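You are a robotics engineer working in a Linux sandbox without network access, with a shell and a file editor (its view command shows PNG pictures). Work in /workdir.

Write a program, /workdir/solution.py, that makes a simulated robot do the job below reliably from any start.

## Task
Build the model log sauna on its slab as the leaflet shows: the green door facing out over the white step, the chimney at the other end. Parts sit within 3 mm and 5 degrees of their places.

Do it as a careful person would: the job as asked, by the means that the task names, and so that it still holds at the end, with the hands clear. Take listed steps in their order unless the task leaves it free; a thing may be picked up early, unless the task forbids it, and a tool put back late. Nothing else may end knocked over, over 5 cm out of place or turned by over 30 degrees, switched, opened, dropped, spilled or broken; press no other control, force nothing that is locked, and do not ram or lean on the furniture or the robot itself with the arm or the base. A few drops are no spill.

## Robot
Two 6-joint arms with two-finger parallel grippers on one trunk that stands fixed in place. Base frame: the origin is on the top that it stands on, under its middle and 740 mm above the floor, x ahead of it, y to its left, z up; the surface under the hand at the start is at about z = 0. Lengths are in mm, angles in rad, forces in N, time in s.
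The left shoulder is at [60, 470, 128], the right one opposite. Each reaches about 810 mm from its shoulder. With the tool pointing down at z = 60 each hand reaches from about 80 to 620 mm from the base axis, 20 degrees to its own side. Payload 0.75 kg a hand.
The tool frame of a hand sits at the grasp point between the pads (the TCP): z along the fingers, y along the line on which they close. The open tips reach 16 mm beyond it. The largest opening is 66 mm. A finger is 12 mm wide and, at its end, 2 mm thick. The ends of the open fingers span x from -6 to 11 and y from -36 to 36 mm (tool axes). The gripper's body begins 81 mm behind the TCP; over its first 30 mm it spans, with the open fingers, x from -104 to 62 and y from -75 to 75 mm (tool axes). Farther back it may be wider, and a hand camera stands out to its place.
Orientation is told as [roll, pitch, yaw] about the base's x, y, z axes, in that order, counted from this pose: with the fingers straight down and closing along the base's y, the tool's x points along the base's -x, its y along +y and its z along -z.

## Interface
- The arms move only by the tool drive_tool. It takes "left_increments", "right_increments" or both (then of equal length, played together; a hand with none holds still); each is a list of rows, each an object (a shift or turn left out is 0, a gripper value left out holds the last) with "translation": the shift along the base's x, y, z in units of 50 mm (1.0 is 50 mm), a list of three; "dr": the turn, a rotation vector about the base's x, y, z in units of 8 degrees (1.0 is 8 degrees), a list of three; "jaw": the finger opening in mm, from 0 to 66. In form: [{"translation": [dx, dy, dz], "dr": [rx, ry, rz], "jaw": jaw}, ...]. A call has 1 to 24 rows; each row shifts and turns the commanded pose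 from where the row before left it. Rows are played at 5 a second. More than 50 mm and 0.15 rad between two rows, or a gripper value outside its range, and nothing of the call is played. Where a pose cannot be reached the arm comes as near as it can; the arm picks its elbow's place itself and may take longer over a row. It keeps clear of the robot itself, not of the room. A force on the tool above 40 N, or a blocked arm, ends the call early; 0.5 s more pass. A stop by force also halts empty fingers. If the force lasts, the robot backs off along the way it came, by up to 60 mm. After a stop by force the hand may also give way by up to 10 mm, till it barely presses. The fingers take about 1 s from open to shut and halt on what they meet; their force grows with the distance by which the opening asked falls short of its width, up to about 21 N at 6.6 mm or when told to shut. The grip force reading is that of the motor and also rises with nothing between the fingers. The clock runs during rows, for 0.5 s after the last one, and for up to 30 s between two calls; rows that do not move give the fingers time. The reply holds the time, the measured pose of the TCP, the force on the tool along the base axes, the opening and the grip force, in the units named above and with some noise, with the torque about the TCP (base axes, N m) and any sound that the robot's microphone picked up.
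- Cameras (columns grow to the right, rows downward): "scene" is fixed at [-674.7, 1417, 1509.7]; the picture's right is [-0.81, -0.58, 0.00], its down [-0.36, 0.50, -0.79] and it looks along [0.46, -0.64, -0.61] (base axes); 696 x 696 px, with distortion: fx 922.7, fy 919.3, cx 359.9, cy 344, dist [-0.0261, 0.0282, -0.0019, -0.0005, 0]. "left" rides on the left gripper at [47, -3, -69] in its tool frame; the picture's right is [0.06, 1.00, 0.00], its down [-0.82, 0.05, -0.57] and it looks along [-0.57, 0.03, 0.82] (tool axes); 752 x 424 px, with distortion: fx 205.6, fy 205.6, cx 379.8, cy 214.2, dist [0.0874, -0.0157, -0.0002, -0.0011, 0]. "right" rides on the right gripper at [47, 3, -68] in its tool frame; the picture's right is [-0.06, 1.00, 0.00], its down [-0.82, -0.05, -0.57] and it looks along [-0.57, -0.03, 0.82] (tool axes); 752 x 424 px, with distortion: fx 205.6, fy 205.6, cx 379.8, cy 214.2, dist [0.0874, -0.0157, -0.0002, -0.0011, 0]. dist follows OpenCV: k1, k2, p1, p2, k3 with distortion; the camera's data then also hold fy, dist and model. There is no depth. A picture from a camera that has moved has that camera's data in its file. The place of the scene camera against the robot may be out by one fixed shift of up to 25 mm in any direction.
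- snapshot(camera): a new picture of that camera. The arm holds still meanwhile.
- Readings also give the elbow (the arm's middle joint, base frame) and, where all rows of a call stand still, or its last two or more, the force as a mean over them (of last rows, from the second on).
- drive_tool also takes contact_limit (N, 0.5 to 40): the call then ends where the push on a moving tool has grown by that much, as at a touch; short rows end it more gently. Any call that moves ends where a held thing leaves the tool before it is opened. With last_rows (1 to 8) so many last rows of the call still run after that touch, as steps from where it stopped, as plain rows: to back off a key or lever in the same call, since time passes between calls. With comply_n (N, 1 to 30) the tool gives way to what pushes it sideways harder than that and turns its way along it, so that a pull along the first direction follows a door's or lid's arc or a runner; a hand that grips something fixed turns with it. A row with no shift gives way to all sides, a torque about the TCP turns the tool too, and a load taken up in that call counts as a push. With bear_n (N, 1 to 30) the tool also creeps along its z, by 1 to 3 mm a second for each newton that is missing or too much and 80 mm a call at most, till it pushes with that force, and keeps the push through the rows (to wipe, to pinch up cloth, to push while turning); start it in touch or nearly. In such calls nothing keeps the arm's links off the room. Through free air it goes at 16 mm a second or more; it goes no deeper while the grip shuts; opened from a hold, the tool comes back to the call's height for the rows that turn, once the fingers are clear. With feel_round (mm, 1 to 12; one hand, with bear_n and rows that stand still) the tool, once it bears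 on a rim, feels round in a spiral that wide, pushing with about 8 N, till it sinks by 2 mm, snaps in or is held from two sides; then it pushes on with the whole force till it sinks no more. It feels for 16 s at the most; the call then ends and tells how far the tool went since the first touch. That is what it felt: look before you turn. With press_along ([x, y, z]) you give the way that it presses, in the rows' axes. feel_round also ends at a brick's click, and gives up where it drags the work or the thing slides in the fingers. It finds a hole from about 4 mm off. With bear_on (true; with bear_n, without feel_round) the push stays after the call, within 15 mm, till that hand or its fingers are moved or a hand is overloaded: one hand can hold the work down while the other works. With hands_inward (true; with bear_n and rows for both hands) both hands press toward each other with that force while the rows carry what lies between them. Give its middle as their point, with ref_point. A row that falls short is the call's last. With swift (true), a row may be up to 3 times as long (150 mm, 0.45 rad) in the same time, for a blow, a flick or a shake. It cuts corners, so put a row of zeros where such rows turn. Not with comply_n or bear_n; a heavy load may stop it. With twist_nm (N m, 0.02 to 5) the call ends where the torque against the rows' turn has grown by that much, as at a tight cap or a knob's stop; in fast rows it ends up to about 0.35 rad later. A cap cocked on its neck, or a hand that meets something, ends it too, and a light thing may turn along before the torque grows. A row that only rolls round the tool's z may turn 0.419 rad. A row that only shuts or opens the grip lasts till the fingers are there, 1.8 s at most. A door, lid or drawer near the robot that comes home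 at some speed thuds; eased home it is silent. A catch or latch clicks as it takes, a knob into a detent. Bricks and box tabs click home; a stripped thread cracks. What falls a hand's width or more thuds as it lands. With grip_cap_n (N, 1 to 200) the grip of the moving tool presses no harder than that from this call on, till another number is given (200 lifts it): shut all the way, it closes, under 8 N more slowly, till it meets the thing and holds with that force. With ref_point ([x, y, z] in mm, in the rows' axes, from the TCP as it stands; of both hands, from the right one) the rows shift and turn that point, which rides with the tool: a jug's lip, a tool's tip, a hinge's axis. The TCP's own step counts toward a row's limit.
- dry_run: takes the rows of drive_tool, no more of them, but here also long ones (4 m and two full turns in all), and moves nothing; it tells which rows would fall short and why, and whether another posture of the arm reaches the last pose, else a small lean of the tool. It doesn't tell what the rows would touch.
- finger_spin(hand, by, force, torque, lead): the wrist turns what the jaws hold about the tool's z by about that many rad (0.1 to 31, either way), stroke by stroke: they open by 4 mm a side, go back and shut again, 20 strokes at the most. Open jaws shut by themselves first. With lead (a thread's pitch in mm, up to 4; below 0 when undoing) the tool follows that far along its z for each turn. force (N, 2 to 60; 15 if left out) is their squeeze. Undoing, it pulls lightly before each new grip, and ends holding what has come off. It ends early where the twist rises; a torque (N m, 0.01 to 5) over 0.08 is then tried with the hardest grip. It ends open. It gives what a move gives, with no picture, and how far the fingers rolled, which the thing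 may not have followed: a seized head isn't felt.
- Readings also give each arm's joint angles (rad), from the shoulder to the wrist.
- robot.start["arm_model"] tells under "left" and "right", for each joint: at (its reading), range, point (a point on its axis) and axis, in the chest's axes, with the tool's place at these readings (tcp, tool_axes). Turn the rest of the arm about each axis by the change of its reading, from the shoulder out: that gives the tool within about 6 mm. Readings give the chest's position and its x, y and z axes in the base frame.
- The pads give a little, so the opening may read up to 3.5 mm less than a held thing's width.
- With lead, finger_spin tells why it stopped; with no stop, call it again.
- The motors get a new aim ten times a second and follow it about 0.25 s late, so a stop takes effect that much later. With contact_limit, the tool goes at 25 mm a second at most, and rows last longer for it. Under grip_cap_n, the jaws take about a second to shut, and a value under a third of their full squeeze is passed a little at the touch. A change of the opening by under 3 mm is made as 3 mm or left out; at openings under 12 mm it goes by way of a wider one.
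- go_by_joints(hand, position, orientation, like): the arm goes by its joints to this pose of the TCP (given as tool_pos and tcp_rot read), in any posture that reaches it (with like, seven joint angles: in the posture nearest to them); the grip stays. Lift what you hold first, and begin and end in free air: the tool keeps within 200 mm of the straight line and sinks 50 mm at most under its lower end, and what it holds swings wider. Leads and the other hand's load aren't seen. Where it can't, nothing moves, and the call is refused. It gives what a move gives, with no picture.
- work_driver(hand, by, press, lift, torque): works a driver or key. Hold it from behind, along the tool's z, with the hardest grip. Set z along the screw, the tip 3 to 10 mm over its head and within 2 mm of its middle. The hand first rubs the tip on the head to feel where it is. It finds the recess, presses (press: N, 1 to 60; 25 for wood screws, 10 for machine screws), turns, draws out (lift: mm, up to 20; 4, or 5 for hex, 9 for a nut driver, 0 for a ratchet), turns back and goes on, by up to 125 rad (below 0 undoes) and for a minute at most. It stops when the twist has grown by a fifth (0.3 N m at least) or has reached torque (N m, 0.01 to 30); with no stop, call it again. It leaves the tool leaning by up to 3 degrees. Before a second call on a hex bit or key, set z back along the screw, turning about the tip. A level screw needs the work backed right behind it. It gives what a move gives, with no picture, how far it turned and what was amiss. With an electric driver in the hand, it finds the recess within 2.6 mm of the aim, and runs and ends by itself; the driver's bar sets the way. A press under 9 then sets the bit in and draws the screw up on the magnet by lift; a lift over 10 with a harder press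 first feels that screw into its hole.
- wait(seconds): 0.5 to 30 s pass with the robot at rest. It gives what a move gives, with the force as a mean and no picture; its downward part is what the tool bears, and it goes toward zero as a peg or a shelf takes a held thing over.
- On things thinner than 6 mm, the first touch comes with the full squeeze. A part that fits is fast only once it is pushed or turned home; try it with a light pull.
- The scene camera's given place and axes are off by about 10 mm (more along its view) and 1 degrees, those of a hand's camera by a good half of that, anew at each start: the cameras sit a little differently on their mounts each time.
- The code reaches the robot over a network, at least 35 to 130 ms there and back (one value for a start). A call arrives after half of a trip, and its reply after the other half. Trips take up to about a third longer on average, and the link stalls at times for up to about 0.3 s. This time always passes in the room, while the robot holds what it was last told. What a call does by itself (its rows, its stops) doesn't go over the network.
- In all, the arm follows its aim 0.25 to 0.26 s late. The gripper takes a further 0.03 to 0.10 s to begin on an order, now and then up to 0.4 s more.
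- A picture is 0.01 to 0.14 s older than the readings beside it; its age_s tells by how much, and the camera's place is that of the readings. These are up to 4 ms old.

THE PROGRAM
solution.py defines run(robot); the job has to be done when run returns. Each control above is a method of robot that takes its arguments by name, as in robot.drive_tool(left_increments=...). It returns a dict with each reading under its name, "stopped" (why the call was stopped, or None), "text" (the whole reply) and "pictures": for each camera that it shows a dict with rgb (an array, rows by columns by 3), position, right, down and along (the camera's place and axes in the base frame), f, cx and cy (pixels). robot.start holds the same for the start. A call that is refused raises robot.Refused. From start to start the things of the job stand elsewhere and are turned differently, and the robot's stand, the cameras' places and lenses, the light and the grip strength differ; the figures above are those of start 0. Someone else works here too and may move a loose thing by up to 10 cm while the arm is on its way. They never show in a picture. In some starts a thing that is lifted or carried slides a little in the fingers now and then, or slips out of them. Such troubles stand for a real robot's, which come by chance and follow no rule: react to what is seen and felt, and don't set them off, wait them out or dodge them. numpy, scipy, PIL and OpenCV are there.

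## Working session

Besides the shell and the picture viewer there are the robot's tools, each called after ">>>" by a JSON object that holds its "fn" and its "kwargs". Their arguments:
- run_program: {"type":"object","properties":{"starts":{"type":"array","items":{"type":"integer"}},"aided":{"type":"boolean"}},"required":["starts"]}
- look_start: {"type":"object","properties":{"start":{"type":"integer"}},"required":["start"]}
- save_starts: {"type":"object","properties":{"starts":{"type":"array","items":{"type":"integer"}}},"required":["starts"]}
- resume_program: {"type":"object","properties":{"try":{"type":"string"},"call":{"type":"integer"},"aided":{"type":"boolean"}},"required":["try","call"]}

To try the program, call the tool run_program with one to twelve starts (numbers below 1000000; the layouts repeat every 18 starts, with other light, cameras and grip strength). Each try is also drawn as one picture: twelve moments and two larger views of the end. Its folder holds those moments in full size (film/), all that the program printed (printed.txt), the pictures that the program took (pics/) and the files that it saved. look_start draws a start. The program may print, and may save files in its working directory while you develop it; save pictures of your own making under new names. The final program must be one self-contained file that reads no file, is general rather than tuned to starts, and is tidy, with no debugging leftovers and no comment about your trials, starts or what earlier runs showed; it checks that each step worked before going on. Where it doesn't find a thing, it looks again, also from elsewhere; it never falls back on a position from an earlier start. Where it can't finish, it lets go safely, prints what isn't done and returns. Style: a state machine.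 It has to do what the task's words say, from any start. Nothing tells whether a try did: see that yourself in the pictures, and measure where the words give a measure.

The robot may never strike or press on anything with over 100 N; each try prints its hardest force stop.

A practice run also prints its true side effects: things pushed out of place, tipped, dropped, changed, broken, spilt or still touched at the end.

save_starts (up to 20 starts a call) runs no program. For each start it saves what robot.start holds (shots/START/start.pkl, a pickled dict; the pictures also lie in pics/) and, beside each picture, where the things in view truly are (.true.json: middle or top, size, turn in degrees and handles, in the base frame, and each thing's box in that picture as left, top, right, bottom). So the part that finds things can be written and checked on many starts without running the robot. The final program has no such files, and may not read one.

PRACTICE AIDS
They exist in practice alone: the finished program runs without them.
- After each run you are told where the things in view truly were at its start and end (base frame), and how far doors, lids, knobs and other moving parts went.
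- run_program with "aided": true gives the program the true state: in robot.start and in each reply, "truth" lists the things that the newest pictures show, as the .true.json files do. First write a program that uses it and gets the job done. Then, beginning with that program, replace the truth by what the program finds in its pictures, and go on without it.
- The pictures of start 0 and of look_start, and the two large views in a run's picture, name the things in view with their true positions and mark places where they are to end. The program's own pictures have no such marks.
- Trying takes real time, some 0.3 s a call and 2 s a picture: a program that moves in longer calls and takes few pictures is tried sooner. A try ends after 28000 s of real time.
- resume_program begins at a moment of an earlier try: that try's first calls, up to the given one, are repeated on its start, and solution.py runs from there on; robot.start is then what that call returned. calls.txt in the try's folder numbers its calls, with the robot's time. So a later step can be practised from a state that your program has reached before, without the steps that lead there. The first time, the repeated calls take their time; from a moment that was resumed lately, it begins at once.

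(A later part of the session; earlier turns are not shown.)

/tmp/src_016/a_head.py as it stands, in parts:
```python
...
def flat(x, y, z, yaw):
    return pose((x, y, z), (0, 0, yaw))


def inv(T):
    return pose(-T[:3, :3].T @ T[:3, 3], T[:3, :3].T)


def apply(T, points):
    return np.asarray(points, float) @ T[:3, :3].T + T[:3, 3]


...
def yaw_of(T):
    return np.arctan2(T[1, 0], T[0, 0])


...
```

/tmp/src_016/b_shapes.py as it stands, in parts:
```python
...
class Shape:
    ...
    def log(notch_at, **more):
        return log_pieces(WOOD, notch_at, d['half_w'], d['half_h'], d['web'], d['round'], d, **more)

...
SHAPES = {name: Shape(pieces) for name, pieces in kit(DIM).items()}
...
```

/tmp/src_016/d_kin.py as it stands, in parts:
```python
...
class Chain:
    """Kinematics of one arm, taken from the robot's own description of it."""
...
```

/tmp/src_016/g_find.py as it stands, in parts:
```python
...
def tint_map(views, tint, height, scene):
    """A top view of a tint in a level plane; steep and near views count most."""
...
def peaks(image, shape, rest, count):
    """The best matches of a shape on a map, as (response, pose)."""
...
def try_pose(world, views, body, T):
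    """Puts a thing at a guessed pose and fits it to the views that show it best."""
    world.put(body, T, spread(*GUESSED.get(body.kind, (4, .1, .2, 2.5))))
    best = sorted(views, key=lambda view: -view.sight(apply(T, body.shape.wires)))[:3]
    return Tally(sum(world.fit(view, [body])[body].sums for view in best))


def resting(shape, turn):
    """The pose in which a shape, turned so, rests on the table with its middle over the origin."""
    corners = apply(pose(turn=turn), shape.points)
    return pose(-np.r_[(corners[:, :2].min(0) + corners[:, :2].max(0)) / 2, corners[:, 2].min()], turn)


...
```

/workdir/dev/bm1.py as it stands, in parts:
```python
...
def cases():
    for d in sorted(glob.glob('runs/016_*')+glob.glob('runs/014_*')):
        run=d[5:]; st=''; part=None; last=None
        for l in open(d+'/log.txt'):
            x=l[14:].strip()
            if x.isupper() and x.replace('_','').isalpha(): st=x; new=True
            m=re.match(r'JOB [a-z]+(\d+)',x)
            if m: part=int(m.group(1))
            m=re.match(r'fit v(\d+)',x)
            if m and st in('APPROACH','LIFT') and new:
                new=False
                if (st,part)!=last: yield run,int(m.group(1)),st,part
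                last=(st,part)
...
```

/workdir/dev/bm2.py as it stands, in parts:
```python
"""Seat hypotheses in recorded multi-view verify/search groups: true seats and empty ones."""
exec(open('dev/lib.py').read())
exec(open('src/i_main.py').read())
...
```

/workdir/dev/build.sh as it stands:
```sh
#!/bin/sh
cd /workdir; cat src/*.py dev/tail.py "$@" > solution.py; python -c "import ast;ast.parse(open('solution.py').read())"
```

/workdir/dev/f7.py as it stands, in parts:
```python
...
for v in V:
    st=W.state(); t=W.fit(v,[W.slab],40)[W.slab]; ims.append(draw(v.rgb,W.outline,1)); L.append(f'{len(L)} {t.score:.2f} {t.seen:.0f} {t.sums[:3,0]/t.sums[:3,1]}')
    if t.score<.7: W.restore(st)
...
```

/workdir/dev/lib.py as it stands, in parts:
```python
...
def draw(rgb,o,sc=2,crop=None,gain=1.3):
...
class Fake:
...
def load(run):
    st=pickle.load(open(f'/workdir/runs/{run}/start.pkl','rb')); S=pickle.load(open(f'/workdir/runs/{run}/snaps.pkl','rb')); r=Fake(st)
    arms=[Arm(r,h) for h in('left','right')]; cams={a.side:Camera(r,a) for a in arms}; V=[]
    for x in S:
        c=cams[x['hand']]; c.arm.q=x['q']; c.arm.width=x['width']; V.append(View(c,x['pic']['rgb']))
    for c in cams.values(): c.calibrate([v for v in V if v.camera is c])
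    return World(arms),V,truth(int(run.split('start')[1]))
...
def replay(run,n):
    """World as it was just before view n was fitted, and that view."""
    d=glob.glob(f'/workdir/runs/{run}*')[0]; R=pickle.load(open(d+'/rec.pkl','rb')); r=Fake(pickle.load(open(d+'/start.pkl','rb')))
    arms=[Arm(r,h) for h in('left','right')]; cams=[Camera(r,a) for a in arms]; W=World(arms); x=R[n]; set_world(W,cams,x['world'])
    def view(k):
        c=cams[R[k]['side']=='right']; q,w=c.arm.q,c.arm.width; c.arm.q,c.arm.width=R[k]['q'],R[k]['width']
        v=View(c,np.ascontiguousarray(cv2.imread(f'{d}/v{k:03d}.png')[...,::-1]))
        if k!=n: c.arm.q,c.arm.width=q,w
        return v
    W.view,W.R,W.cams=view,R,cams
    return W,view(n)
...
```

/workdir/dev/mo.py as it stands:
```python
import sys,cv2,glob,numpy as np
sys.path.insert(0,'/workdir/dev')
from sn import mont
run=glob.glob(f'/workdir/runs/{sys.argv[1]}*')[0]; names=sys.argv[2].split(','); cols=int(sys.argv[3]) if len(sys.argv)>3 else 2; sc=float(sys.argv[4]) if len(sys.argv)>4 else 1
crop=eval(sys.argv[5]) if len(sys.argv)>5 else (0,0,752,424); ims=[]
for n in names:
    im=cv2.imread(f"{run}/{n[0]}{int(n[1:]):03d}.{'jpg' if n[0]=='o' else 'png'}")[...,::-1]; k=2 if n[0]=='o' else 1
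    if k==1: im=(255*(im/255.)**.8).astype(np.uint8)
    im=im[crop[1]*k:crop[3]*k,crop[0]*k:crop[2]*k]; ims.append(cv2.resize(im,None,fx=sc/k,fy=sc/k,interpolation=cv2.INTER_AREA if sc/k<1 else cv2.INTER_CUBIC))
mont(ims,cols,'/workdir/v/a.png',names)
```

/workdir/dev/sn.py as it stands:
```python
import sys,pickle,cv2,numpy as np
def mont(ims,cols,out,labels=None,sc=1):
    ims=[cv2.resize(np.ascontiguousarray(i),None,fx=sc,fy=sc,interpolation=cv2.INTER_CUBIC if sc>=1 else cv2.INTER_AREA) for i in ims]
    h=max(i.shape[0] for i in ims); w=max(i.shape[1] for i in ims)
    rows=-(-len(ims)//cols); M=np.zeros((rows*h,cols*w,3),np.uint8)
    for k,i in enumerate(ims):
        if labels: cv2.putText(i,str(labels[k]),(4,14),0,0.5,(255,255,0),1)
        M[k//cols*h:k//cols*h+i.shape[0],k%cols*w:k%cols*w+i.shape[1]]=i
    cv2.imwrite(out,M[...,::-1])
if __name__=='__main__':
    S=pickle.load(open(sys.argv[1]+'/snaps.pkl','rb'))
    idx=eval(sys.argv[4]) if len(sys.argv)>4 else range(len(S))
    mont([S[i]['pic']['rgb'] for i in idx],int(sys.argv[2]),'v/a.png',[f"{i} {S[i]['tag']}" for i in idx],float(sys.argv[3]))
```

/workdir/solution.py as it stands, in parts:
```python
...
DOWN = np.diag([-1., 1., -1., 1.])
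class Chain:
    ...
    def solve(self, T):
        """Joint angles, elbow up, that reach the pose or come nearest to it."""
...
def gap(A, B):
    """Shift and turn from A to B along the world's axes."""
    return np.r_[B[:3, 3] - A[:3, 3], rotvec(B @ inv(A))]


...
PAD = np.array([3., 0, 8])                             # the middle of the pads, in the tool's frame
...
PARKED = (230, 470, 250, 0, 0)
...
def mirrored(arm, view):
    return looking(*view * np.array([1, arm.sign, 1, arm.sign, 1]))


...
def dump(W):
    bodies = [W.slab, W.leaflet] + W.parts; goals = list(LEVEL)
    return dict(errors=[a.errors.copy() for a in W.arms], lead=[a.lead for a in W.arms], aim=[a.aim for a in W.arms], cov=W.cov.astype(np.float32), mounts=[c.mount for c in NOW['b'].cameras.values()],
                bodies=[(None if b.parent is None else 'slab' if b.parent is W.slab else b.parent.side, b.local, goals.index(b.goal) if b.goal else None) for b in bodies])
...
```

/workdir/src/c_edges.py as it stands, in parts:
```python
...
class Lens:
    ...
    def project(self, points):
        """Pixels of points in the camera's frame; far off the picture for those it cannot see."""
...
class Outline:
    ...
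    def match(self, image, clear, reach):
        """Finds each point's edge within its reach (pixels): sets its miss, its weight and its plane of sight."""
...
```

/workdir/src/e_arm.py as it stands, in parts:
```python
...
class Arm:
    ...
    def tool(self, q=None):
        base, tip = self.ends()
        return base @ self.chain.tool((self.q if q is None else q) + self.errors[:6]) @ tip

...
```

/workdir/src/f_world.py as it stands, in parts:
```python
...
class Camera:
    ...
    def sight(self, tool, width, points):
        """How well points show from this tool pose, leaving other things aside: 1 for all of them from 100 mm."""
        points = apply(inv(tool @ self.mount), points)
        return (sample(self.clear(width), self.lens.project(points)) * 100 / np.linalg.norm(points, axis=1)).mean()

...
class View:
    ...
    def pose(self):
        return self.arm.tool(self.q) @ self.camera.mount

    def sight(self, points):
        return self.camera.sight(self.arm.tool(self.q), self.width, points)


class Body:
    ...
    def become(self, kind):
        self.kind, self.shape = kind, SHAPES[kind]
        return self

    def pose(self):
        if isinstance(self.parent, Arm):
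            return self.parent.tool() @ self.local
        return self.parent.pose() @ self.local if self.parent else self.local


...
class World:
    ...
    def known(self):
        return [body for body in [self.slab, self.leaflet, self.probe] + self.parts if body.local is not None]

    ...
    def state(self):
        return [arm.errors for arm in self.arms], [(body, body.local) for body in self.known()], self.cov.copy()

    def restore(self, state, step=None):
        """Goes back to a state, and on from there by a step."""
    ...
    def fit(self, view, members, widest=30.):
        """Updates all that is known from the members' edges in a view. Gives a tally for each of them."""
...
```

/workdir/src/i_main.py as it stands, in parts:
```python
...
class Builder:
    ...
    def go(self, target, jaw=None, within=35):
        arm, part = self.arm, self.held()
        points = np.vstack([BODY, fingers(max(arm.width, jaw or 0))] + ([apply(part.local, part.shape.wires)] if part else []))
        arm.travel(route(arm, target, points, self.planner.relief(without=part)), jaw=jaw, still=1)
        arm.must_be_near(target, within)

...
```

```bash
cd /workdir && dev/sl 019_start211 278 380 175 | grep -v "  go "
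```

```text
[ 278  479.0]   fit v60 sl:0.98/103 lo0:1.00/60 lo2:0.90/35 lo4:0.94/60 lo5:0.00/0 do7:0.85/5 sh9:0.83/58 do6:0.91/106 view [-0.1 -0.  -0.2  0.1 -0.1  0.1]
[ 278  479.0]   seated True [-0.5 -0.1  1.1  0.5  0.6 -0.1]
[ 278  479.0]   fit v60 sl:0.97/103 lo0:1.00/61 lo2:0.92/35 lo4:0.94/58 lo5:0.00/0 do7:0.44/4 sh9:0.82/60 do6:0.85/106 view [-0.1 -0.  -0.1  0.  -0.1  0.1]
[ 278  479.0] CHOOSE
[ 278  479.0] JOB sh8 right cost 4.8 lean 22 at [55.   0.   0.5] from [ 395.4 -428.5   12. ] to table [ 340.  -320.    11.7]
[ 278  479.0] APPROACH
[ 282  500.9]   fit v61 sh8:1.00/104 ga11:0.92/105 view [-0. -0.  0.  0.  0. -0.]
[ 282  500.9] GRIP
[ 283  502.9]   glide [-10.    2.3  -2.9   0.7   1.3  -0.2]
[ 285  504.5]   settle True [ 1.3  0.6 -1.4  0.3 -0.7 -0.1] slack 247
[ 286  505.9]   jaws 0 20.2
[ 286  505.9] LIFT
[ 287  507.3]   glide [ 0.5  0.3 -0.2  0.1  0.2  0. ]
[ 289  508.4]   fit v62 sh8:0.13/97 view [0. 0. 0. 0. 0. 0.]
[ 289  508.4]   fit v62 sh8:0.58/93 view [0. 0. 0. 0. 0. 0.]
[ 289  508.4]   load True in hand [-6.3 -0.3  4.1  1.6 12.1 -3.3] to seat  w 20.2
[ 289  508.4] CARRY
[ 290  514.9] ALIGN
[ 292  515.9]   fit v63 sl:0.85/70 sh8:0.64/94 view [ 0.2  0.  -0.   0.   0.  -0. ]
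[ 292  515.9]   fit v63 sl:0.88/70 sh8:0.78/92 view [ 0.2  0.  -0.   0.   0.  -0. ]
[ 292  515.9]   load True in hand [-10.5  -0.8   6.9   2.3   0.8  -5.7] to seat [-4.5  5.5 66.1  0.  11.5 -3.5] w 20.0
[ 293  518.1]   glide [-1.3 -0.   1.1 -0.1  0.7  0.6]
[ 293  518.1]   settle True [-0.9 -0.6  3.9 -0.1  0.7  0.6] slack 135
[ 295  519.2]   fit v64 sh8:0.74/91 view [0. 0. 0. 0. 0. 0.]
[ 295  519.2]   fit v64 sh8:0.73/93 view [0. 0. 0. 0. 0. 0.]
[ 295  519.2]   load True in hand [-11.   -0.8   7.6   2.5   0.1  -5.9] to seat [ 0.4  0.1 10.6  0.3  0.3  0.3] w 20.0
[ 295  519.2] SEAT
[ 296  520.9]   lower 10.6 [ 0.4 -0.3 10.5  0.1  0.5  0.7]
[ 297  521.7]   lower 3 [ 0.5 -0.3 10.8  0.1  0.7  0.7]
[ 297  521.7] RELEASE
[ 298  523.1]   jaws 38 37.4
[ 299  524.5]   glide [ 2.4 -5.6 -9.5 -0.5  1.2 -0.6]
[ 299  524.5] VERIFY
[ 301  525.6]   fit v65 sh8:0.54/109 ga11:0.99/136 view [ 0.  -0.1  0.1  0.   0.  -0. ]
[ 301  525.6] CHOOSE
[ 301  525.6] JOB sh8 right cost 1.2 lean -7 at [0.  0.  0.5] from [ 343.  -313.8   12.2] to goal [ 0. 78. 66.]
[ 301  525.6] APPROACH
[ 304  531.3]   fit v66 sh8:0.59/113 view [ 0.  -0.  -0.1 -0.  -0.  -0. ]
[ 304  531.3] GRIP
[ 305  533.2]   glide [-3.8 -2.  -0.7  0.2  0.2 -0.1]
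[ 309  536.4]   settle False [-0.2 -0.3  0.9  0.7 -0.8  0.1] slack 292
[ 310  537.6]   jaws 0 22.4
[ 310  537.6] LIFT
[ 311  539.0]   glide [ 4.4  0.   0.7 -0.2 -0.4 -0.5]
[ 313  540.1]   fit v67 sl:0.83/85 sh8:0.47/114 view [-0.5  0.2 -0.2 -0.1 -0.   0.1]
[ 313  540.1]   fit v67 sl:0.83/85 sh8:0.46/111 view [-0.5  0.2 -0.2 -0.1 -0.   0.1]
[ 313  540.1]   load False in hand [-1.6  0.  -2.9  0.   0.   0. ] to seat  w 22.4
[ 313  540.1] RECOVER
[ 315  543.6]   glide [-0.1 -1.  -2.1 -0.1  0.2 -0.2]
[ 315  543.6] CARRY
[ 316  547.5] ALIGN
[ 318  548.6]   fit v68 sl:0.97/38 lo0:0.84/12 lo2:0.00/0 lo4:1.00/62 lo5:0.76/24 do6:0.96/76 do7:0.97/13 sh9:0.00/0 sh8:0.54/97 view [ 0.   0.   0.3 -0.1 -0.   0. ]
[ 318  548.6]   fit v68 sl:0.97/38 lo0:0.91/10 lo2:0.00/0 lo4:1.00/60 lo5:0.76/24 do6:0.96/76 do7:0.99/13 sh9:0.00/0 sh8:0.61/99 view [ 0.   0.   0.3 -0.  -0.   0. ]
[ 318  548.6]   load True in hand [-3.4 -0.3  4.8 -0.1 -3.8 -0.8] to seat [-7.7  1.5 56.6  2.1  4.1 -1.2] w 22.4
[ 319  552.2]   glide [-0.9  0.7  3.  -0.1 -0.1  0.3]
[ 331  561.9]   settle False [ 0.2  0.5  3.  -0.4  0.6  0.2] slack 71
[ 333  563.0]   fit v69 sl:0.83/32 lo0:0.50/3 lo2:0.00/0 lo4:0.47/72 lo5:0.73/20 do6:0.50/10 do7:0.92/15 sh9:0.00/0 sh8:0.43/94 view [-0.3  0.4 -0.  -0.   0.  -0.1]
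[ 333  563.0]   fit v69 sl:0.85/32 lo0:0.50/3 lo2:0.00/0 lo4:0.54/72 lo5:0.73/20 do6:0.50/10 do7:0.81/15 sh9:0.00/0 sh8:0.44/95 view [-0.3  0.4 -0.  -0.   0.  -0.1]
[ 333  563.0]   load False in hand [-3.4 -0.3  4.8 -0.1 -3.8 -0.8] to seat [ 0.1 -0.3 12.   0.4  0.2  0.3] w 22.2
[ 333  563.0] RECOVER
[ 335  567.6]   glide [ -0.2  -9.9 -18.4  -2.8   1.5   0.1]
[ 335  567.6] CARRY
[ 336  569.3] ALIGN
[ 338  570.4]   fit v70 sl:0.97/33 lo0:0.81/9 lo2:0.00/0 lo4:0.98/55 lo5:0.57/25 do6:0.94/58 do7:0.66/14 sh9:0.00/0 sh8:0.47/99 view [-0.7  0.1  0.3  0.1  0.   0. ]
[ 338  570.4]   fit v70 sl:0.96/33 lo0:0.72/7 lo2:0.00/0 lo4:0.94/56 lo5:0.76/25 do6:0.94/58 do7:0.67/13 sh9:0.00/0 sh8:0.55/97 view [-0.7  0.1  0.3  0.1  0.   0. ]
[ 338  570.4]   load False in hand [-3.4 -0.3  4.8 -0.1 -3.8 -0.8] to seat [-1.7  1.2 36.8  2.6  0.9  0.2] w 22.2
[ 338  570.4] RECOVER
[ 340  575.2]   glide [-0.2 -0.6 -0.9 -0.3  0.5 -0. ]
[ 340  575.2] CARRY
[ 341  577.2] ALIGN
[ 343  578.2]   fit v71 sl:0.97/35 lo0:0.90/13 lo2:0.00/0 lo4:0.98/48 lo5:0.64/27 do6:0.88/63 do7:0.79/13 sh9:0.00/0 sh8:0.43/105 view [-0.6  0.3  0.4  0.   0.   0. ]
[ 343  578.2]   fit v71 sl:0.98/35 lo0:0.87/11 lo2:0.00/0 lo4:0.98/47 lo5:0.67/26 do6:0.99/60 do7:0.84/13 sh9:0.00/0 sh8:0.53/102 view [-0.6  0.3  0.4  0.   0.   0. ]
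[ 343  578.2]   load False in hand [-3.4 -0.3  4.8 -0.1 -3.8 -0.8] to seat [-1.   1.1 41.6  2.6  0.7 -0.1] w 22.2
[ 343  578.2] RECOVER
[ 345  582.9]   glide [ 0.6  0.1 -1.6 -0.1  0.1 -0. ]
[ 345  582.9] SET_ASIDE
[ 345  582.9] CARRY
[ 346  588.4] ALIGN
[ 348  589.5]   fit v72 sl:0.47/54 lo2:0.49/44 lo4:0.49/22 sh8:0.45/112 view [ 0.   0.1 -0.1  0.   0.   0. ]
[ 348  589.5]   fit v72 sl:0.47/54 lo2:0.49/44 lo4:0.49/22 sh8:0.46/109 view [ 0.   0.1 -0.1  0.   0.   0. ]
[ 348  589.5]   load False in hand [-3.4 -0.3  4.8 -0.1 -3.8 -0.8] to seat [-3.6  1.3 44.2  0.   0.6  0.5] w 22.2
[ 349  591.8]   glide [-1.6 -3.8  0.1 -0.   0.2 -0.5]
[ 350  592.6]   settle True [ 0.6 -0.8  1.2  0.7 -0.6 -0.2] slack 226
[ 352  593.7]   fit v73 lo2:0.11/34 sh8:0.48/110 view [ 0.  -0.2  0.2  0.  -0.  -0. ]
[ 352  593.7]   fit v73 lo2:0.11/34 sh8:0.38/112 view [ 0.  -0.2  0.2  0.  -0.  -0. ]
[ 352  593.7]   load False in hand [-3.4 -0.3  4.8 -0.1 -3.8 -0.8] to seat [ 1.7  0.2  7.4  1.3 -1.1 -0.1] w 22.2
[ 352  593.7] SEAT
[ 353  595.5]   lower 7.4 [ 1.8  0.2  6.   1.1 -1.1 -0.1]
[ 354  596.3]   lower 3 [ 1.9  0.4  5.8  0.9 -1.  -0. ]
[ 354  596.3] RELEASE
[ 355  597.5]   jaws 38 37.6
[ 356  598.9]   glide [ 1.1 -3.3 -3.2 -0.7  0.4 -0.4]
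[ 356  598.9] VERIFY
[ 358  600.2]   fit v74 lo2:0.51/44 sh8:0.30/113 view [ 0.   0.1  0.1 -0.  -0.   0. ]
[ 358  600.2]   fit v74 lo2:0.49/44 view [-0.  0. -0. -0.  0.  0.]
[ 358  600.2]   FORGET sh8 [ 380.  -240.    11.7]
[ 358  600.2] CHOOSE
[ 358  600.2] SEARCH
[ 368  620.4]   fit v75 sl:0.94/151 lo2:0.83/34 lo4:0.98/44 do6:0.94/66 do7:0.79/9 sh9:0.74/12 ga11:0.97/136 view [-0.1  0.4 -0.1  0.  -0.1  0.1]
[ 368  620.4]   fit v76 lo2:1.00/22 lo4:0.95/43 sh9:0.83/51 view [ 0.1  0.2 -0.  -0.   0.  -0. ]
[ 368  620.4]   fit v77 sl:0.87/64 lo0:0.85/31 lo2:0.97/21 lo4:0.95/33 lo5:0.85/18 do6:0.91/28 do7:1.00/5 sh9:0.97/13 view [-0.1  0.1 -0.1 -0.  -0.1 -0. ]
[ 368  620.4]   fit v75 sl:0.91/151 lo0:0.97/16 lo2:0.83/34 lo4:0.96/44 lo5:0.48/14 do6:0.91/67 do7:0.79/9 sh9:0.98/12 view [-0.1  0.3 -0.1  0.  -0.1  0.1]
[ 368  620.4]   fit v76 sl:0.80/78 lo0:0.99/29 lo2:1.00/22 lo4:0.93/45 lo5:1.00/5 sh9:0.86/52 view [ 0.1  0.  -0.2 -0.  -0.  -0. ]
[ 368  620.4]   fit v77 sl:0.88/65 lo0:0.85/30 lo2:0.98/22 lo4:0.96/35 lo5:0.87/19 do6:0.92/28 do7:1.00/6 sh9:1.00/12 view [-0.   0.  -0.1 -0.  -0.1 -0. ]
[ 368  620.4]   fit v75 sl:0.94/150 lo0:0.97/16 lo2:0.83/33 lo4:0.98/43 lo5:0.77/13 do6:0.92/66 do7:0.78/9 sh9:0.72/12 sh8:0.40/73 view [-0.1  0.3 -0.   0.  -0.1  0.1]
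[ 368  620.4]   fit v76 sl:0.80/77 lo0:0.99/29 lo2:1.00/22 lo4:0.94/44 lo5:1.00/5 sh9:0.94/50 sh8:0.42/79 view [ 0.1  0.  -0.2 -0.   0.   0. ]
[ 368  620.4]   fit v77 sl:0.88/65 lo0:0.86/29 lo2:0.97/22 lo4:0.96/35 lo5:0.87/19 do6:0.95/29 do7:1.00/5 sh9:1.00/12 sh8:0.53/77 view [-0.1  0.1 -0.1 -0.  -0.1  0. ]
[ 368  620.4]   fit v75 sl:0.92/146 lo0:0.97/16 lo2:0.86/31 lo4:0.99/38 lo5:0.50/14 do6:0.92/67 do7:0.84/8 sh9:1.00/7 sh8:0.23/16 view [-0.1  0.3 -0.   0.  -0.1  0.1]
[ 368  620.4]   fit v76 sl:0.45/47 lo0:0.98/16 lo2:1.00/21 lo4:0.95/32 lo5:0.00/0 sh9:0.84/19 sh8:0.10/73 view [ 0.1  0.  -0.2 -0.  -0.  -0. ]
[ 368  620.4]   fit v77 sl:0.87/65 lo0:0.82/26 lo2:0.97/22 lo4:0.97/29 lo5:0.87/19 do6:0.95/28 do7:1.00/6 sh9:1.00/6 sh8:0.61/18 view [-0.1  0.  -0.1 -0.  -0.1 -0. ]
[ 368  620.4]   fit v75 sl:0.93/146 lo0:0.97/16 lo2:0.83/32 lo4:0.98/40 lo5:0.53/13 do6:0.94/66 do7:0.71/9 sh9:0.93/5 sh8:0.38/19 view [-0.1  0.3 -0.   0.  -0.1  0.1]
[ 368  620.4]   fit v76 sl:0.49/46 lo0:0.98/13 lo2:1.00/21 lo4:0.92/32 lo5:0.00/0 sh9:0.76/17 sh8:0.20/78 view [ 0.1  0.1 -0.2  0.  -0.  -0. ]
[ 368  620.4]   fit v77 sl:0.85/64 lo0:0.82/26 lo2:0.98/22 lo4:0.97/29 lo5:0.81/18 do6:0.95/27 do7:1.00/6 sh9:1.00/7 sh8:0.33/22 view [-0.1  0.  -0.1 -0.  -0.1 -0. ]
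[ 368  620.4]   fit v75 sh8:0.75/78 view [-0. -0. -0.  0. -0. -0.]
[ 368  620.4]   fit v77 sh8:0.82/77 view [ 0.   0.  -0.1 -0.   0.  -0. ]
[ 368  620.4]   fit v76 sh8:0.77/61 view [ 0. -0. -0.  0.  0. -0.]
[ 368  620.4]     sl (array([342.7, -80.3,  -0.2]), array([ -0.1,   0. , -87.3]))
[ 368  620.4]     le (array([530.1,  -1.1,   0. ]), array([-0. , -0.2, -2.5]))
[ 368  620.4]     lo1 (array([326.8, 216.9,  11.1]), array([-0.1,  0.1,  1.8]))
[ 368  620.4]     lo3 (array([237.4, 141.5,  11.6]), array([ 0. ,  0.1, -1.7]))
[ 368  620.4]     sh8 (array([ 386.9, -242. ,   11.7]), array([-0. ,  0. ,  0.2]))
[ 368  620.4]     ga10 (array([461.4, 388.5,  -0.4]), array([ -0.1,  -0.1, -90.8]))
[ 368  620.4]     ga11 (array([ 439.8, -435.8,   -0.3]), array([ -0.1,   0. , -86.5]))
[ 368  620.4]     be12 (array([ 139.6, -161.2,    8.9]), array([ -0. ,  -0.1, -90.8]))
[ 368  620.4]     ro13 (array([ 615.6, -442.9,   -0.2]), array([   0.1,    0.1, -125.4]))
[ 368  620.4]     ch14 (array([392. ,  52.5,   0.3]), array([-0. , -0. , 13.3]))
[ 368  620.4]     [-0.2  0.5 -0.1  0.   1.1 -1.4] [ 0.5 -1.5 -0.4]
[ 368  620.4]     [ 0.2  0.   0.3  0.3 -0.9  1.8] [-0.3 -1.4  0.4]
[ 368  620.4] CHOOSE
[ 368  620.4] JOB sh8 right cost 1.0 lean 7 at [0.  0.  0.5] from [ 386.9 -242.    11.7] to goal [-0. 78. 66.]
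[ 368  620.4] APPROACH
[ 371  641.1]   fit v78 lo2:0.48/41 lo4:0.50/45 sh8:0.55/127 view [ 0.   0.  -0.1 -0.   0.   0. ]
[ 371  641.1]   fit v78 lo4:0.50/44 sh8:0.59/128 view [-0.   0.2  0.  -0.  -0.   0. ]
[ 371  641.1]   fit v78 sh8:0.56/127 view [-0.  -0.   0.2  0.  -0.   0. ]
[ 371  641.1] GRIP
[ 372  643.9]   glide [-2.9 -1.8 -2.8 -0.4  0.5  0.2]
[ 373  644.7]   settle True [ 0.1  0.6 -1.3 -0.1 -0.   0.3] slack 169
[ 374  645.9]   jaws 0 22.2
[ 374  645.9] LIFT
[ 375  647.3]   glide [ 2.2 -0.7  0.   0.2  0.  -0. ]
[ 377  648.4]   fit v79 lo2:0.44/41 lo4:0.50/28 sh8:0.34/129 view [ 0.  -0.2 -0.3  0.   0.   0. ]
[ 377  648.4]   fit v79 lo2:0.44/41 lo4:0.50/28 sh8:0.56/128 view [ 0.  -0.2 -0.3  0.   0.   0. ]
[ 377  648.4]   load False in hand [-1.3  0.  -0.1  0.   0.   0. ] to seat  w 22.2
[ 377  648.4] RECOVER
[ 379  652.1]   glide [ 0.  -0.5 -1.2 -0.2  0.2  0.2]
[ 379  652.1] SET_ASIDE
[ 379  652.1] CARRY
```

```bash
cd /workdir && python dev/mo.py 019_start211 v61,v62,v63,v64,v65,v66 3 0.9 "(130,0,630,424)"; cp v/a.png v/b.png; python - <<'E'
exec(open('dev/lib.py').read())
W,v=replay('019_start199',39)
T=flat(149,-279,11.7,np.radians(-105)); 
for k in range(40):
    x=W.view(k)
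    if x.arm.side=='right':
        s=x.sight(apply(T,SHAPES['short'].wires))
        if s>.05: print(k,round(s,2),x.lens.project(apply(inv(x.pose()),T[:3,3])))
E
```

```text
10 0.15 [141.36   2.91]
12 0.24 [332.55 285.62]
17 0.09 [476.84 229.1 ]
18 0.29 [465.79  99.42]
19 0.29 [330.64 154.93]
30 0.26 [191.86 123.36]
32 0.26 [422.44 275.92]
37 0.22 [627.24 133.07]
39 0.33 [352.17 145.59]
```

View /workdir/v/b.png

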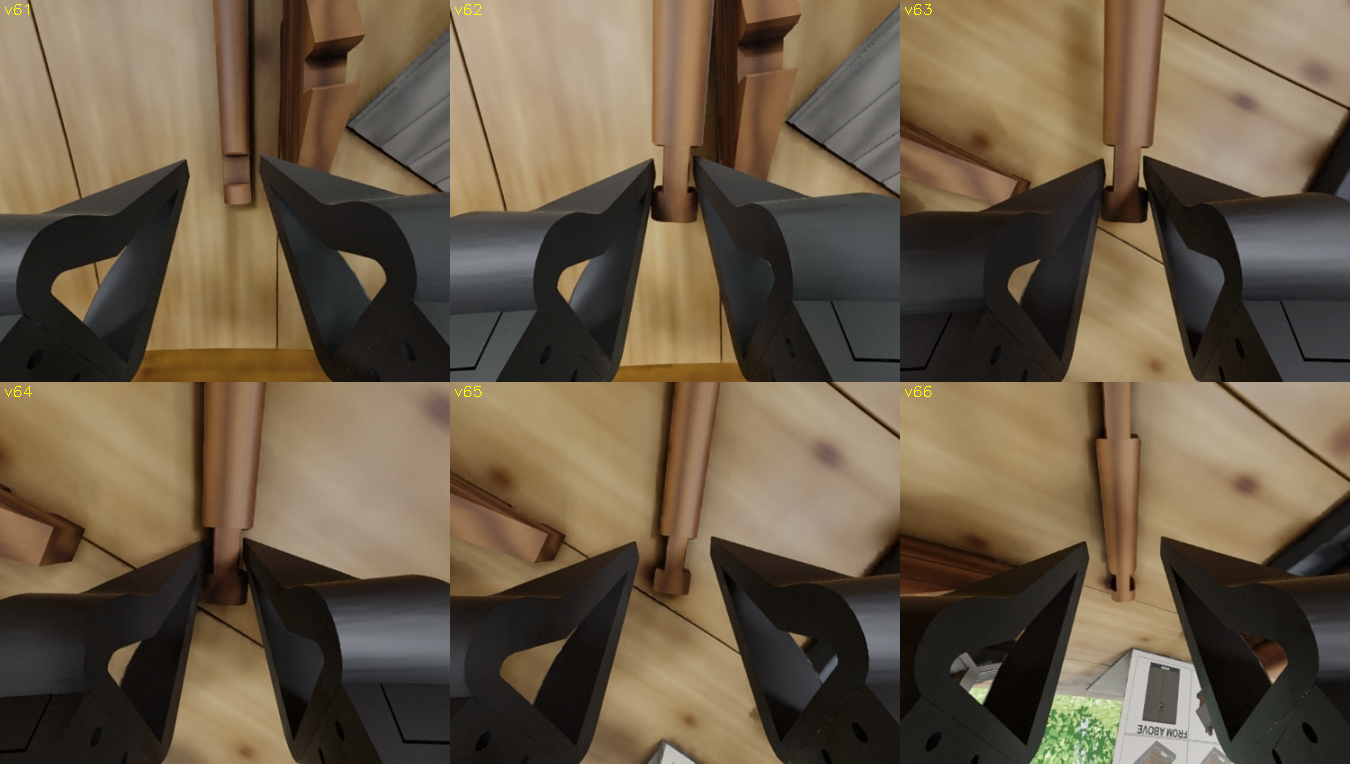

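```bash
cd /workdir && python dev/mo.py 019_start199 v12,v18,v19,v39 2 0.9; python dev/sum.py 019_start210 | cut -c1-250 | grep -i "stop\|search\|table"; python dev/sum.py 019_start206 | cut -c1-250 | grep -i "stop\|search\|recov"; python dev/sum.py 019_start200 | cut -c1-250 | grep -i "stop\|search\|table"; python dev/sum.py 019_start214 | cut -c1-250 | grep -i "stop\|search\|table"
```

```text
66 ch14 r 38 table A.. L0.6 v24:1.00/64
136 do7 l 7 <STOPPED stopped in row 8 (left hand): the held thing left the tool; th> RECOVER@147 <FORGET do7 [374. 177.8 71.8]> SEARCH@149
264 lo4 l 7 <FORGET lo1 [262.7 211.5 12.]> SEARCH@270
327 do6 l 30 table A.. L0.1 v80:0.99/61
122 do7 l 0 RECOVER@133
167 do7 l 0 <FORGET do7 [279.5 485. 11.6]> SEARCH@171
101 lo1 l 0 <FORGET lo3 [327.6 248.7 11.6]> SEARCH@107
245 do6 l 22 table! A.. L1.8 L1.6 v62:0.95/136 <FORGET lo3 [302.1 265. 11.7]> SEARCH@274
307 sh9 r 15 table A.. L1.9 L1.5 v75:1.00/99
88 lo5 l 0 <FORGET lo2 [278.9 162.3 11.4]> SEARCH@93
```

View /workdir/v/a.png

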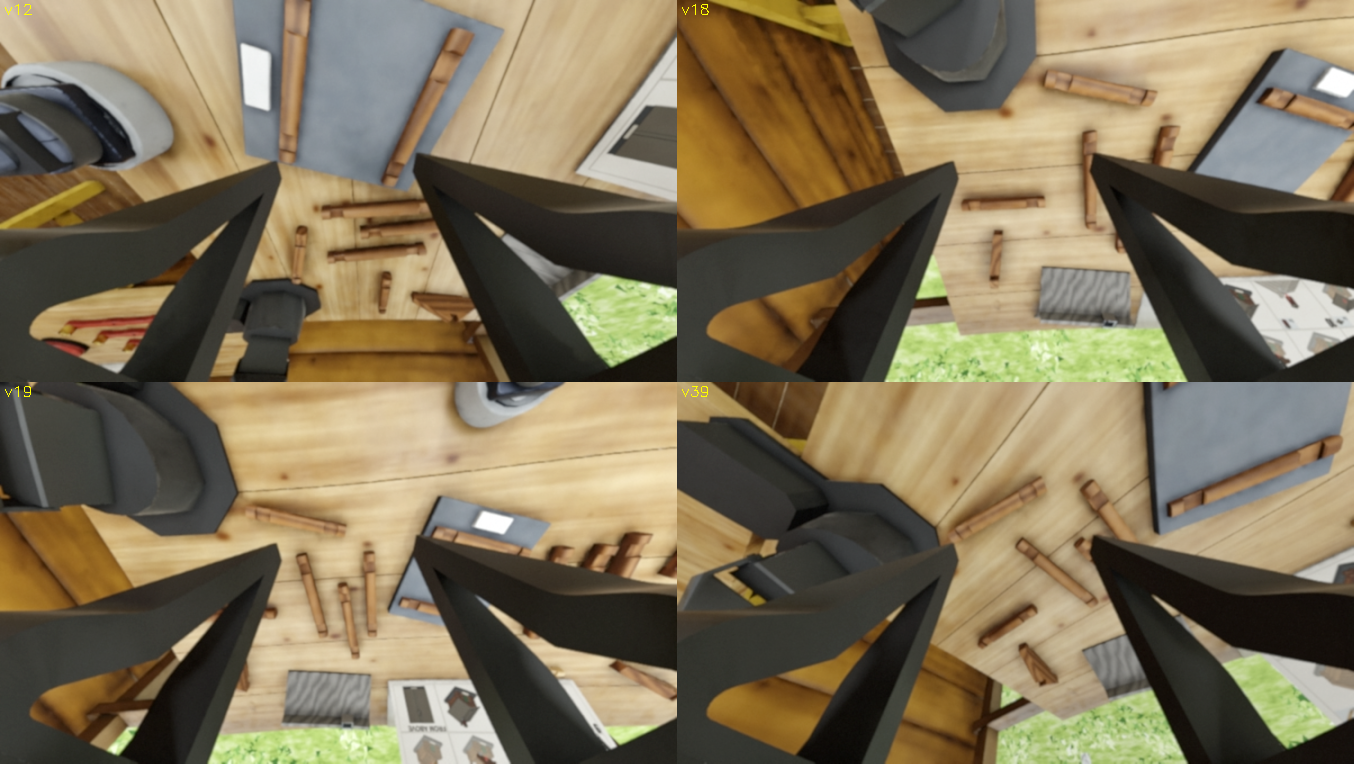

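```bash
cd /workdir && export OMP_NUM_THREADS=1 OPENBLAS_NUM_THREADS=1; cat > dev/f8.py <<'E'
exec(open('dev/lib.py').read())
W,v=replay('019_start199',40); ims=[]
for rng in (range(20),range(20,40)):
    V=[W.view(k) for k in rng]
    image=tint_map(V,'wood',12,[(b.shape,b.pose()) for b in W.known()])
    ims.append(np.dstack([(255*image[:260,100:400].clip(0,1)).astype(np.uint8)]*3))
    s=W.state(); probe=W.probe.become('short'); rest=resting(probe.shape,(0,0,0))
    for r,T in peaks(image,probe.shape,rest,3)+[(9,flat(149,-276,0,np.radians(-105)))]:
        t=try_pose(W,V,probe,T@rest); print(round(r,2),T[:2,3],np.degrees(yaw_of(T)).round(),f'{t.score:.2f} {t.seen:.0f}',(t.sums[:,0]/(t.sums[:,1]+1e-9)),probe.local[:3,3]); 
        if r==9:
            for x in sorted(V,key=lambda view:-view.sight(apply(T@rest,probe.shape.wires)))[:3]:
                tt=W.fit(x,[probe])[probe]; o=W.outline; c=o.pixel.mean(0).astype(int); x0,y0=max(0,c[0]-100),max(0,c[1]-65)
                print('   ',round(tt.score,2),tt.seen); ims.append(draw(x.rgb,o,2,(x0,y0,x0+150+50,y0+130)))
        probe.local=None; W.restore(s)
ims=[cv2.resize(i,(400,260)) for i in ims]
mont(ims,4,'v/a.png',[str(i) for i in range(len(ims))])
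E
python dev/f8.py
```

```text
0.73 [ 142.5 -275. ] 70.0 0.52 146 [0.58 0.48 0.53 0.   0.57] [ 144.58 -275.93   11.7 ]
0.55 [ 115.  -617.5] 0.0 0.22 188 [0.11 0.4  0.33 0.   0.34] [ 114.64 -619.73   11.7 ]
0.55 [ 362.5 -707.5] 0.0 0.06 95 [0.05 0.11 0.14 0.   0.06] [ 362.67 -705.33   11.7 ]
9 [ 149. -276.] -105.0 0.70 132 [0.78 0.67 0.68 0.   0.74] [ 149.93 -277.3    11.7 ]
    0.72 42.699999999999996
    0.67 67.4
    0.91 24.6
0.72 [ 145.  -272.5] 70.0 0.52 144 [0.73 0.49 0.54 0.   0.55] [ 145.   -275.53   11.7 ]
0.6 [ 162.5 -662.5] 50.0 0.11 126 [0.06 0.22 0.16 0.   0.17] [ 162.12 -662.29   11.7 ]
0.57 [ 130.  -337.5] 85.0 0.12 173 [0.03 0.23 0.08 0.   0.22] [ 130.41 -337.52   11.7 ]
9 [ 149. -276.] -105.0 0.84 174 [0.86 0.85 0.9  0.   0.82] [ 149.01 -277.23   11.7 ]
    0.71 64.9
    0.82 41.3
    0.9 69.5
```

View /workdir/v/a.png

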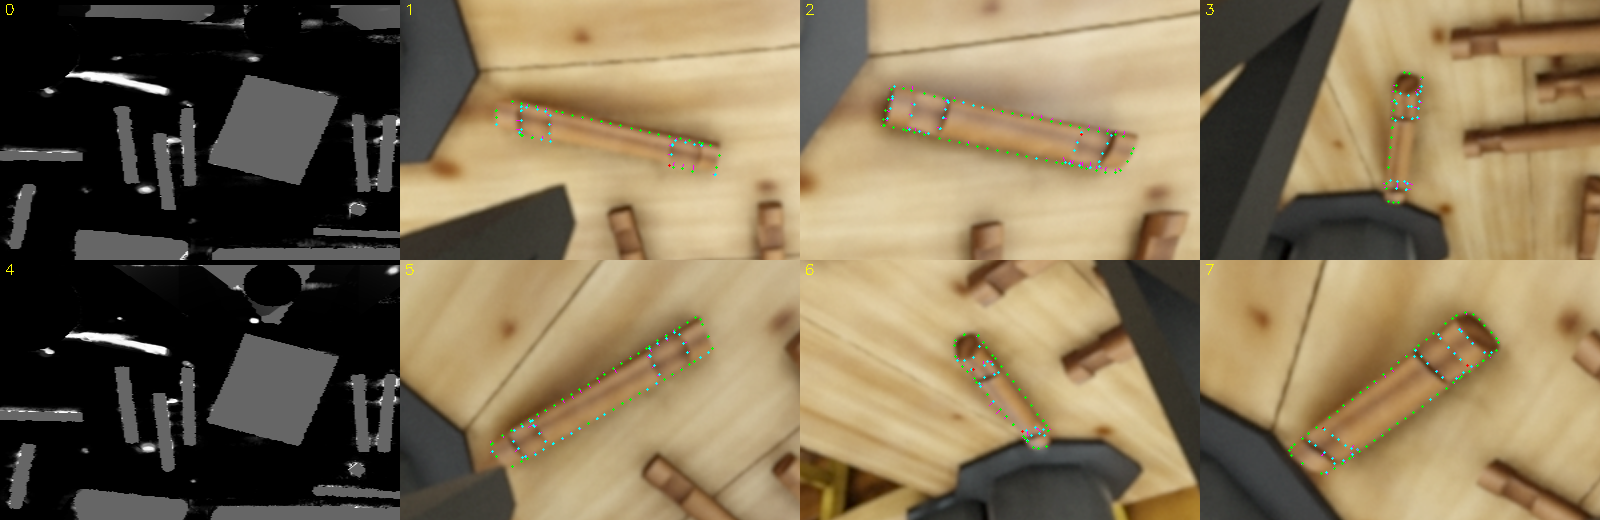

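```bash
cd /workdir && export OMP_NUM_THREADS=1 OPENBLAS_NUM_THREADS=1; dev/sl 019_start211 278 283 175 | grep "go \|glide"; dev/sl 019_start206 122 135 175 | grep -v "  fit"; cat > dev/gl.py <<'E'
import re,glob,sys,numpy as np,pickle
exec(open('dev/lib.py').read())
rows=[]
for d in sorted(sum((glob.glob(f'runs/{p}*') for p in sys.argv[1:]),[])):
    R=pickle.load(open(d+'/rec.pkl','rb')); st=''; r=Fake(pickle.load(open(d+'/start.pkl','rb'))); ch={h:Chain(r.start,h) for h in('left','right')}
    for l in open(d+'/log.txt'):
        x=l[14:].strip()
        if x.isupper() and x.replace('_','').isalpha(): st=x; first=True
        if x.startswith('JOB'): job=x.split()[1]
        if st=='APPROACH' and x.startswith('go'): go=np.array(x.split('[')[-1].strip(']').split(),float)
        m=re.match(r'fit v(\d+)',x)
        if m and st=='APPROACH': n=int(m.group(1))
        if st=='GRIP' and x.startswith('glide') and first:
            first=False; e=np.array(x.split('[')[1].strip(']').split(),float); T=ch[R[n]['side']].tool(R[n]['q']); y=T[:3,1]
            rows.append((abs(e[:3]@y),d[5:],l[1:5],job,e[:3],go[:3],np.linalg.norm(T[:2,3]-ch[R[n]['side']].shoulder[:2])))
a=np.array([r[0] for r in rows]); print(len(a),np.percentile(a,[50,75,90,95,99]))
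for r in sorted(rows,key=lambda r:-r[0])[:12]: print(round(r[0],1),*r[1:6],round(r[6]))
E
python dev/gl.py 016 019
```

```text
[ 279  494.4]   go left [230. 470. 250.] [ 1.6  0.6  6.1 -1.3 -0.5 -0.3]
[ 280  499.8]   go right [ 396.5 -489.3   58.7] [-7.8  2.5  8.4 -0.8  0.1  0.3]
[ 283  502.9]   glide [-10.    2.3  -2.9   0.7   1.3  -0.2]
[ 122  241.2]   seated True [-0.1  0.6  0.9 -0.1 -0.4 -0.1]
[ 122  241.2] CHOOSE
[ 122  241.2] JOB do7 left cost 1.7 lean 0 at [ 0.  -1.2  0.5] from [278.6 485.3  11.9] to goal [ -0. -62.  42.]
[ 122  241.2] APPROACH
[ 125  259.5]   go left [280.  488.2  60.4] [-0.5 -2.4  1.3  0.6 -0.2 -0.8]
[ 127  260.5] GRIP
[ 128  262.2]   glide [-2.4  0.2 -0.9  0.3  0.5  0.4]
[ 131  264.6]   settle True [-0.6  0.2 -1.1 -0.3 -0.3  0. ] slack 364
[ 132  266.2]   jaws 0 0.0
[ 133  267.8]   jaws 40 40.0
[ 133  267.8] RECOVER
[ 135  270.5]   glide [-1.3  2.3  0.4  0.4 -0.4  0.4]
[ 135  270.5] CHOOSE
[ 135  270.5] JOB sh8 right cost 1.9 lean -15 at [15.  -0.   0.5] from [ 399.7 -396.5   11.8] to goal [ 0. 78. 42.]
[ 135  270.5] APPROACH
311 [1.38 2.61 3.81 4.72 5.72]
9.9 019_start211  283 sh8 [-10.    2.3  -2.9] [-7.8  2.5  8.4] 328
7.8 016_start197  254 sh8 [-5.9 -5.1  0.6] [ 2.   1.5 16.8] 194
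5.8 016_start190  384 ga11 [-6.2 -1.  -5.8] [-3.9 -2.4 15.6] 364
5.7 016_start195  463 ro13 [-5.7  1.5 -1.9] [-2.7 -1.8 17.3] 240
5.7 016_start190  360 ga10 [-5.6  1.4 -3.7] [-6.6  2.4 13.2] 339
5.7 016_start189  241 do7 [-4.5  3.5 -0.3] [ 0.9  0.  14.1] 203
5.7 016_start192  334 sh9 [-5.4  3.1 -4.1] [-0.7 -3.1 21.1] 184
5.5 019_start200  176 sh8 [-5.6 -0.9 -1.8] [0.6 1.4 8.6] 309
5.2 019_start204  380 ga11 [-2.1  5.3  1.2] [ 2.  -0.4  7.6] 192
5.2 016_start197  389 ga10 [-5.2  0.7 -3.2] [-4.6 -4.4 12.4] 348
5.1 016_start197  337 lo0 [-6.  -4.6 -3.7] [-3.3 -5.6 12.7] 350
5.0 019_start210  376 lo0 [-2.7 -4.9 -0.8] [ 2.  -0.5  8.2] 259
```

```bash
cd /workdir && cat dev/ex9.py dev/ex8.py; head -c 1500 runs/018_start0/printed.txt; grep -h "jaws 0" runs/019_start198/log.txt runs/019_start204/log.txt | awk '{printf "%s ", $NF}'
```

```text
def MAIN(b):
    rng = np.random.default_rng(1); out = []; r = b.robot.r
    for arm in b.arms:
        b.arm = arm; b.go(mirrored(arm, PARKED))
    for n in range(1100):
        arm = b.arms[n % 2]; s = arm.sign
        if n % 5 < 4: rad, h = rng.uniform(110, 260), np.radians(rng.uniform(-100, 30)); xy = arm.chain.shoulder[:2] + rad * np.array([np.cos(h), s * np.sin(h)])
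        else: rad, h = rng.uniform(80, 260), np.radians(rng.uniform(-50, 90)); xy = rad * np.array([np.cos(h), s * np.sin(h)])
        radial = np.degrees(np.arctan2(*(xy - arm.chain.shoulder[:2])[::-1]))
        T = looking(*xy, 15, radial + rng.uniform(-165, 165), rng.choice([0, 0, 1]) * rng.uniform(-45, 45) + rng.uniform(-15, 15))
        far = pose(np.r_[unit(xy - arm.chain.shoulder[:2]) * (130 if n % 5 < 4 else 0) + unit(xy) * (0 if n % 5 < 4 else 130), 0]) @ T
        q0, q1 = arm.chain.solve(arm.aim), arm.chain.solve(raised(far, 100))
        aims = [arm.chain.tool(q0 + (q1 - q0) * k / 4) for k in range(5)] + [far] + [between(far, T, k / 13) for k in range(1, 14)]
        rows = [dict(translation=(gap(A, B)[:3] / 50).tolist(), dr=(gap(A, B)[3:] / np.radians(8)).tolist()) for A, B in zip(aims, aims[1:])]
        try: o = r.dry_run(**{arm.side + '_increments': rows})['text']
        except r.Refused as e: o = 'REFUSED ' + str(e)
        out.append((arm.side, aims, o))
    pickle.dump(out, open('dry.pkl', 'wb'))

def restore(b, run, n):
    import glob
    d = glob.glob(f'/workdir/runs/{run}*')[0]; R = pickle.load(open(d + '/rec.pkl', 'rb')); s = R[n]['world']; W = b.world; goals = list(LEVEL)
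    for k, a in enumerate(W.arms): a.errors, a.lead, a.aim, b.cameras[a].mount = s['errors'][k], s['lead'][k], s['aim'][k], s['mounts'][k]
    W.cov = s['cov'].astype(float)
    for x, (p, l, g) in zip([W.slab, W.leaflet] + W.parts, s['bodies']): x.parent, x.local, x.goal = {None: None, 'slab': W.slab, 'left': W.arms[0], 'right': W.arms[1]}[p], l, None if g is None else goals[g]
def tell():
    for t in NOW.get('truth') or []:
        if any(w in t['name'] for w in ('gable', 'beam', 'roof')): say('TRUTH', {k: v for k, v in t.items() if k != 'box'})
def MAIN(b):
    W, P = b.world, b.planner; L, R = b.arms; restore(b, '016_start184', 100)
    roof = next(p for p in W.parts if p.kind == 'roof'); goal = P.due()[0]
    grip = min(GRIPS['roof'], key=lambda g: np.linalg.norm(step_of(roof.local @ g.pose) * (1, 1, 1, 80, 80, 80)))
    b.job = Job(0, R, roof, grip, grip.pose, goal, goal.place); b.arm = R; NOW['state'] = 'align'
    b.watch_load(); tell()
    b.arm = L; b.go(looking(440, 190, 75, -105, 48), OPEN); b.cameras[L].shoot(); tell(); b.arm = R
    for h in (4, 4, 4, 3):
        R.lower(h); b.cameras[L].shoot(); tell()
    R.jaws(grip.opening); b.cameras[L].shoot(); tell()
BASE='016_start184'
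real 511 cpu 22 sim 8 calls 2 pics 0
18.9 18.9 21.3 18.9 18.9 18.9 21.3 18.9 18.9 18.9 18.9 19.2 12.7 11.3 18.9 18.9 18.9 21.2 18.9 18.9 18.9 21.2 18.9 18.9 18.9 18.9 18.9 12.8 11.3 18.9 
```

```bash
cd /workdir && cat > dev/ex10.py <<'E'

def MAIN(b):
    rng = np.random.default_rng(1); out = []; r = b.robot.r; L, R = b.arms
    for arm in b.arms:
        b.arm = arm; b.go(mirrored(arm, PARKED), 30)
    while len(out) < 500:
        M = flat(rng.uniform(300, 420), 0, 250, np.pi / 2 + rng.uniform(-.3, .3)); s = rng.choice([-1, 1]); mid = rng.uniform(-.5, .5)
        def tool(off, roll, turn, lean): return M @ pose((off, 0, 0), (roll, 0, 0)) @ pose(turn=(0, lean, 0)) @ flat(0, 0, 0, turn) @ DOWN @ pose(-PAD)
        ll, lr = np.radians(rng.uniform(-15, 45, 2)); tl, tr = rng.choice([0, np.pi], 2); apart = np.radians(rng.choice([90, 90, 90, 45, 135])) / 2
        aims = {L: [tool(o, mid + s * apart, tl, ll) for o in np.arange(180, -1, -10)], R: [tool(0, mid - s * apart, tr, -lr)] * 19}
        qs = {a: a.chain.solve(aims[a][0]) for a in aims}
        if any((abs(q[[3, 5]]) > 2.8).any() or not .4 < q[4] < 2.1 for q in qs.values()): continue
        rows = {}
        for a in aims:
            q0 = a.chain.solve(a.aim); aims[a] = [a.chain.tool(q0 + (qs[a] - q0) * k / 5) for k in range(5)] + aims[a]
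            rows[a.side + '_increments'] = [dict(translation=(gap(A, B)[:3] / 50).tolist(), dr=(gap(A, B)[3:] / np.radians(8)).tolist()) for A, B in zip(aims[a], aims[a][1:])]
        try: o = r.dry_run(**rows)['text']
        except r.Refused as e: o = 'REFUSED ' + str(e)
        out.append((aims[L], aims[R], (ll, lr, tl, tr, apart), o))
    pickle.dump(out, open('dry.pkl', 'wb'))
    for o in out[:3]: print(o[-1][:700])
E
dev/build.sh dev/ex10.py && cd /tmp/imp && python -c "exec(open('/workdir/solution.py').read()); print('ok')"
```

```text
ok
```

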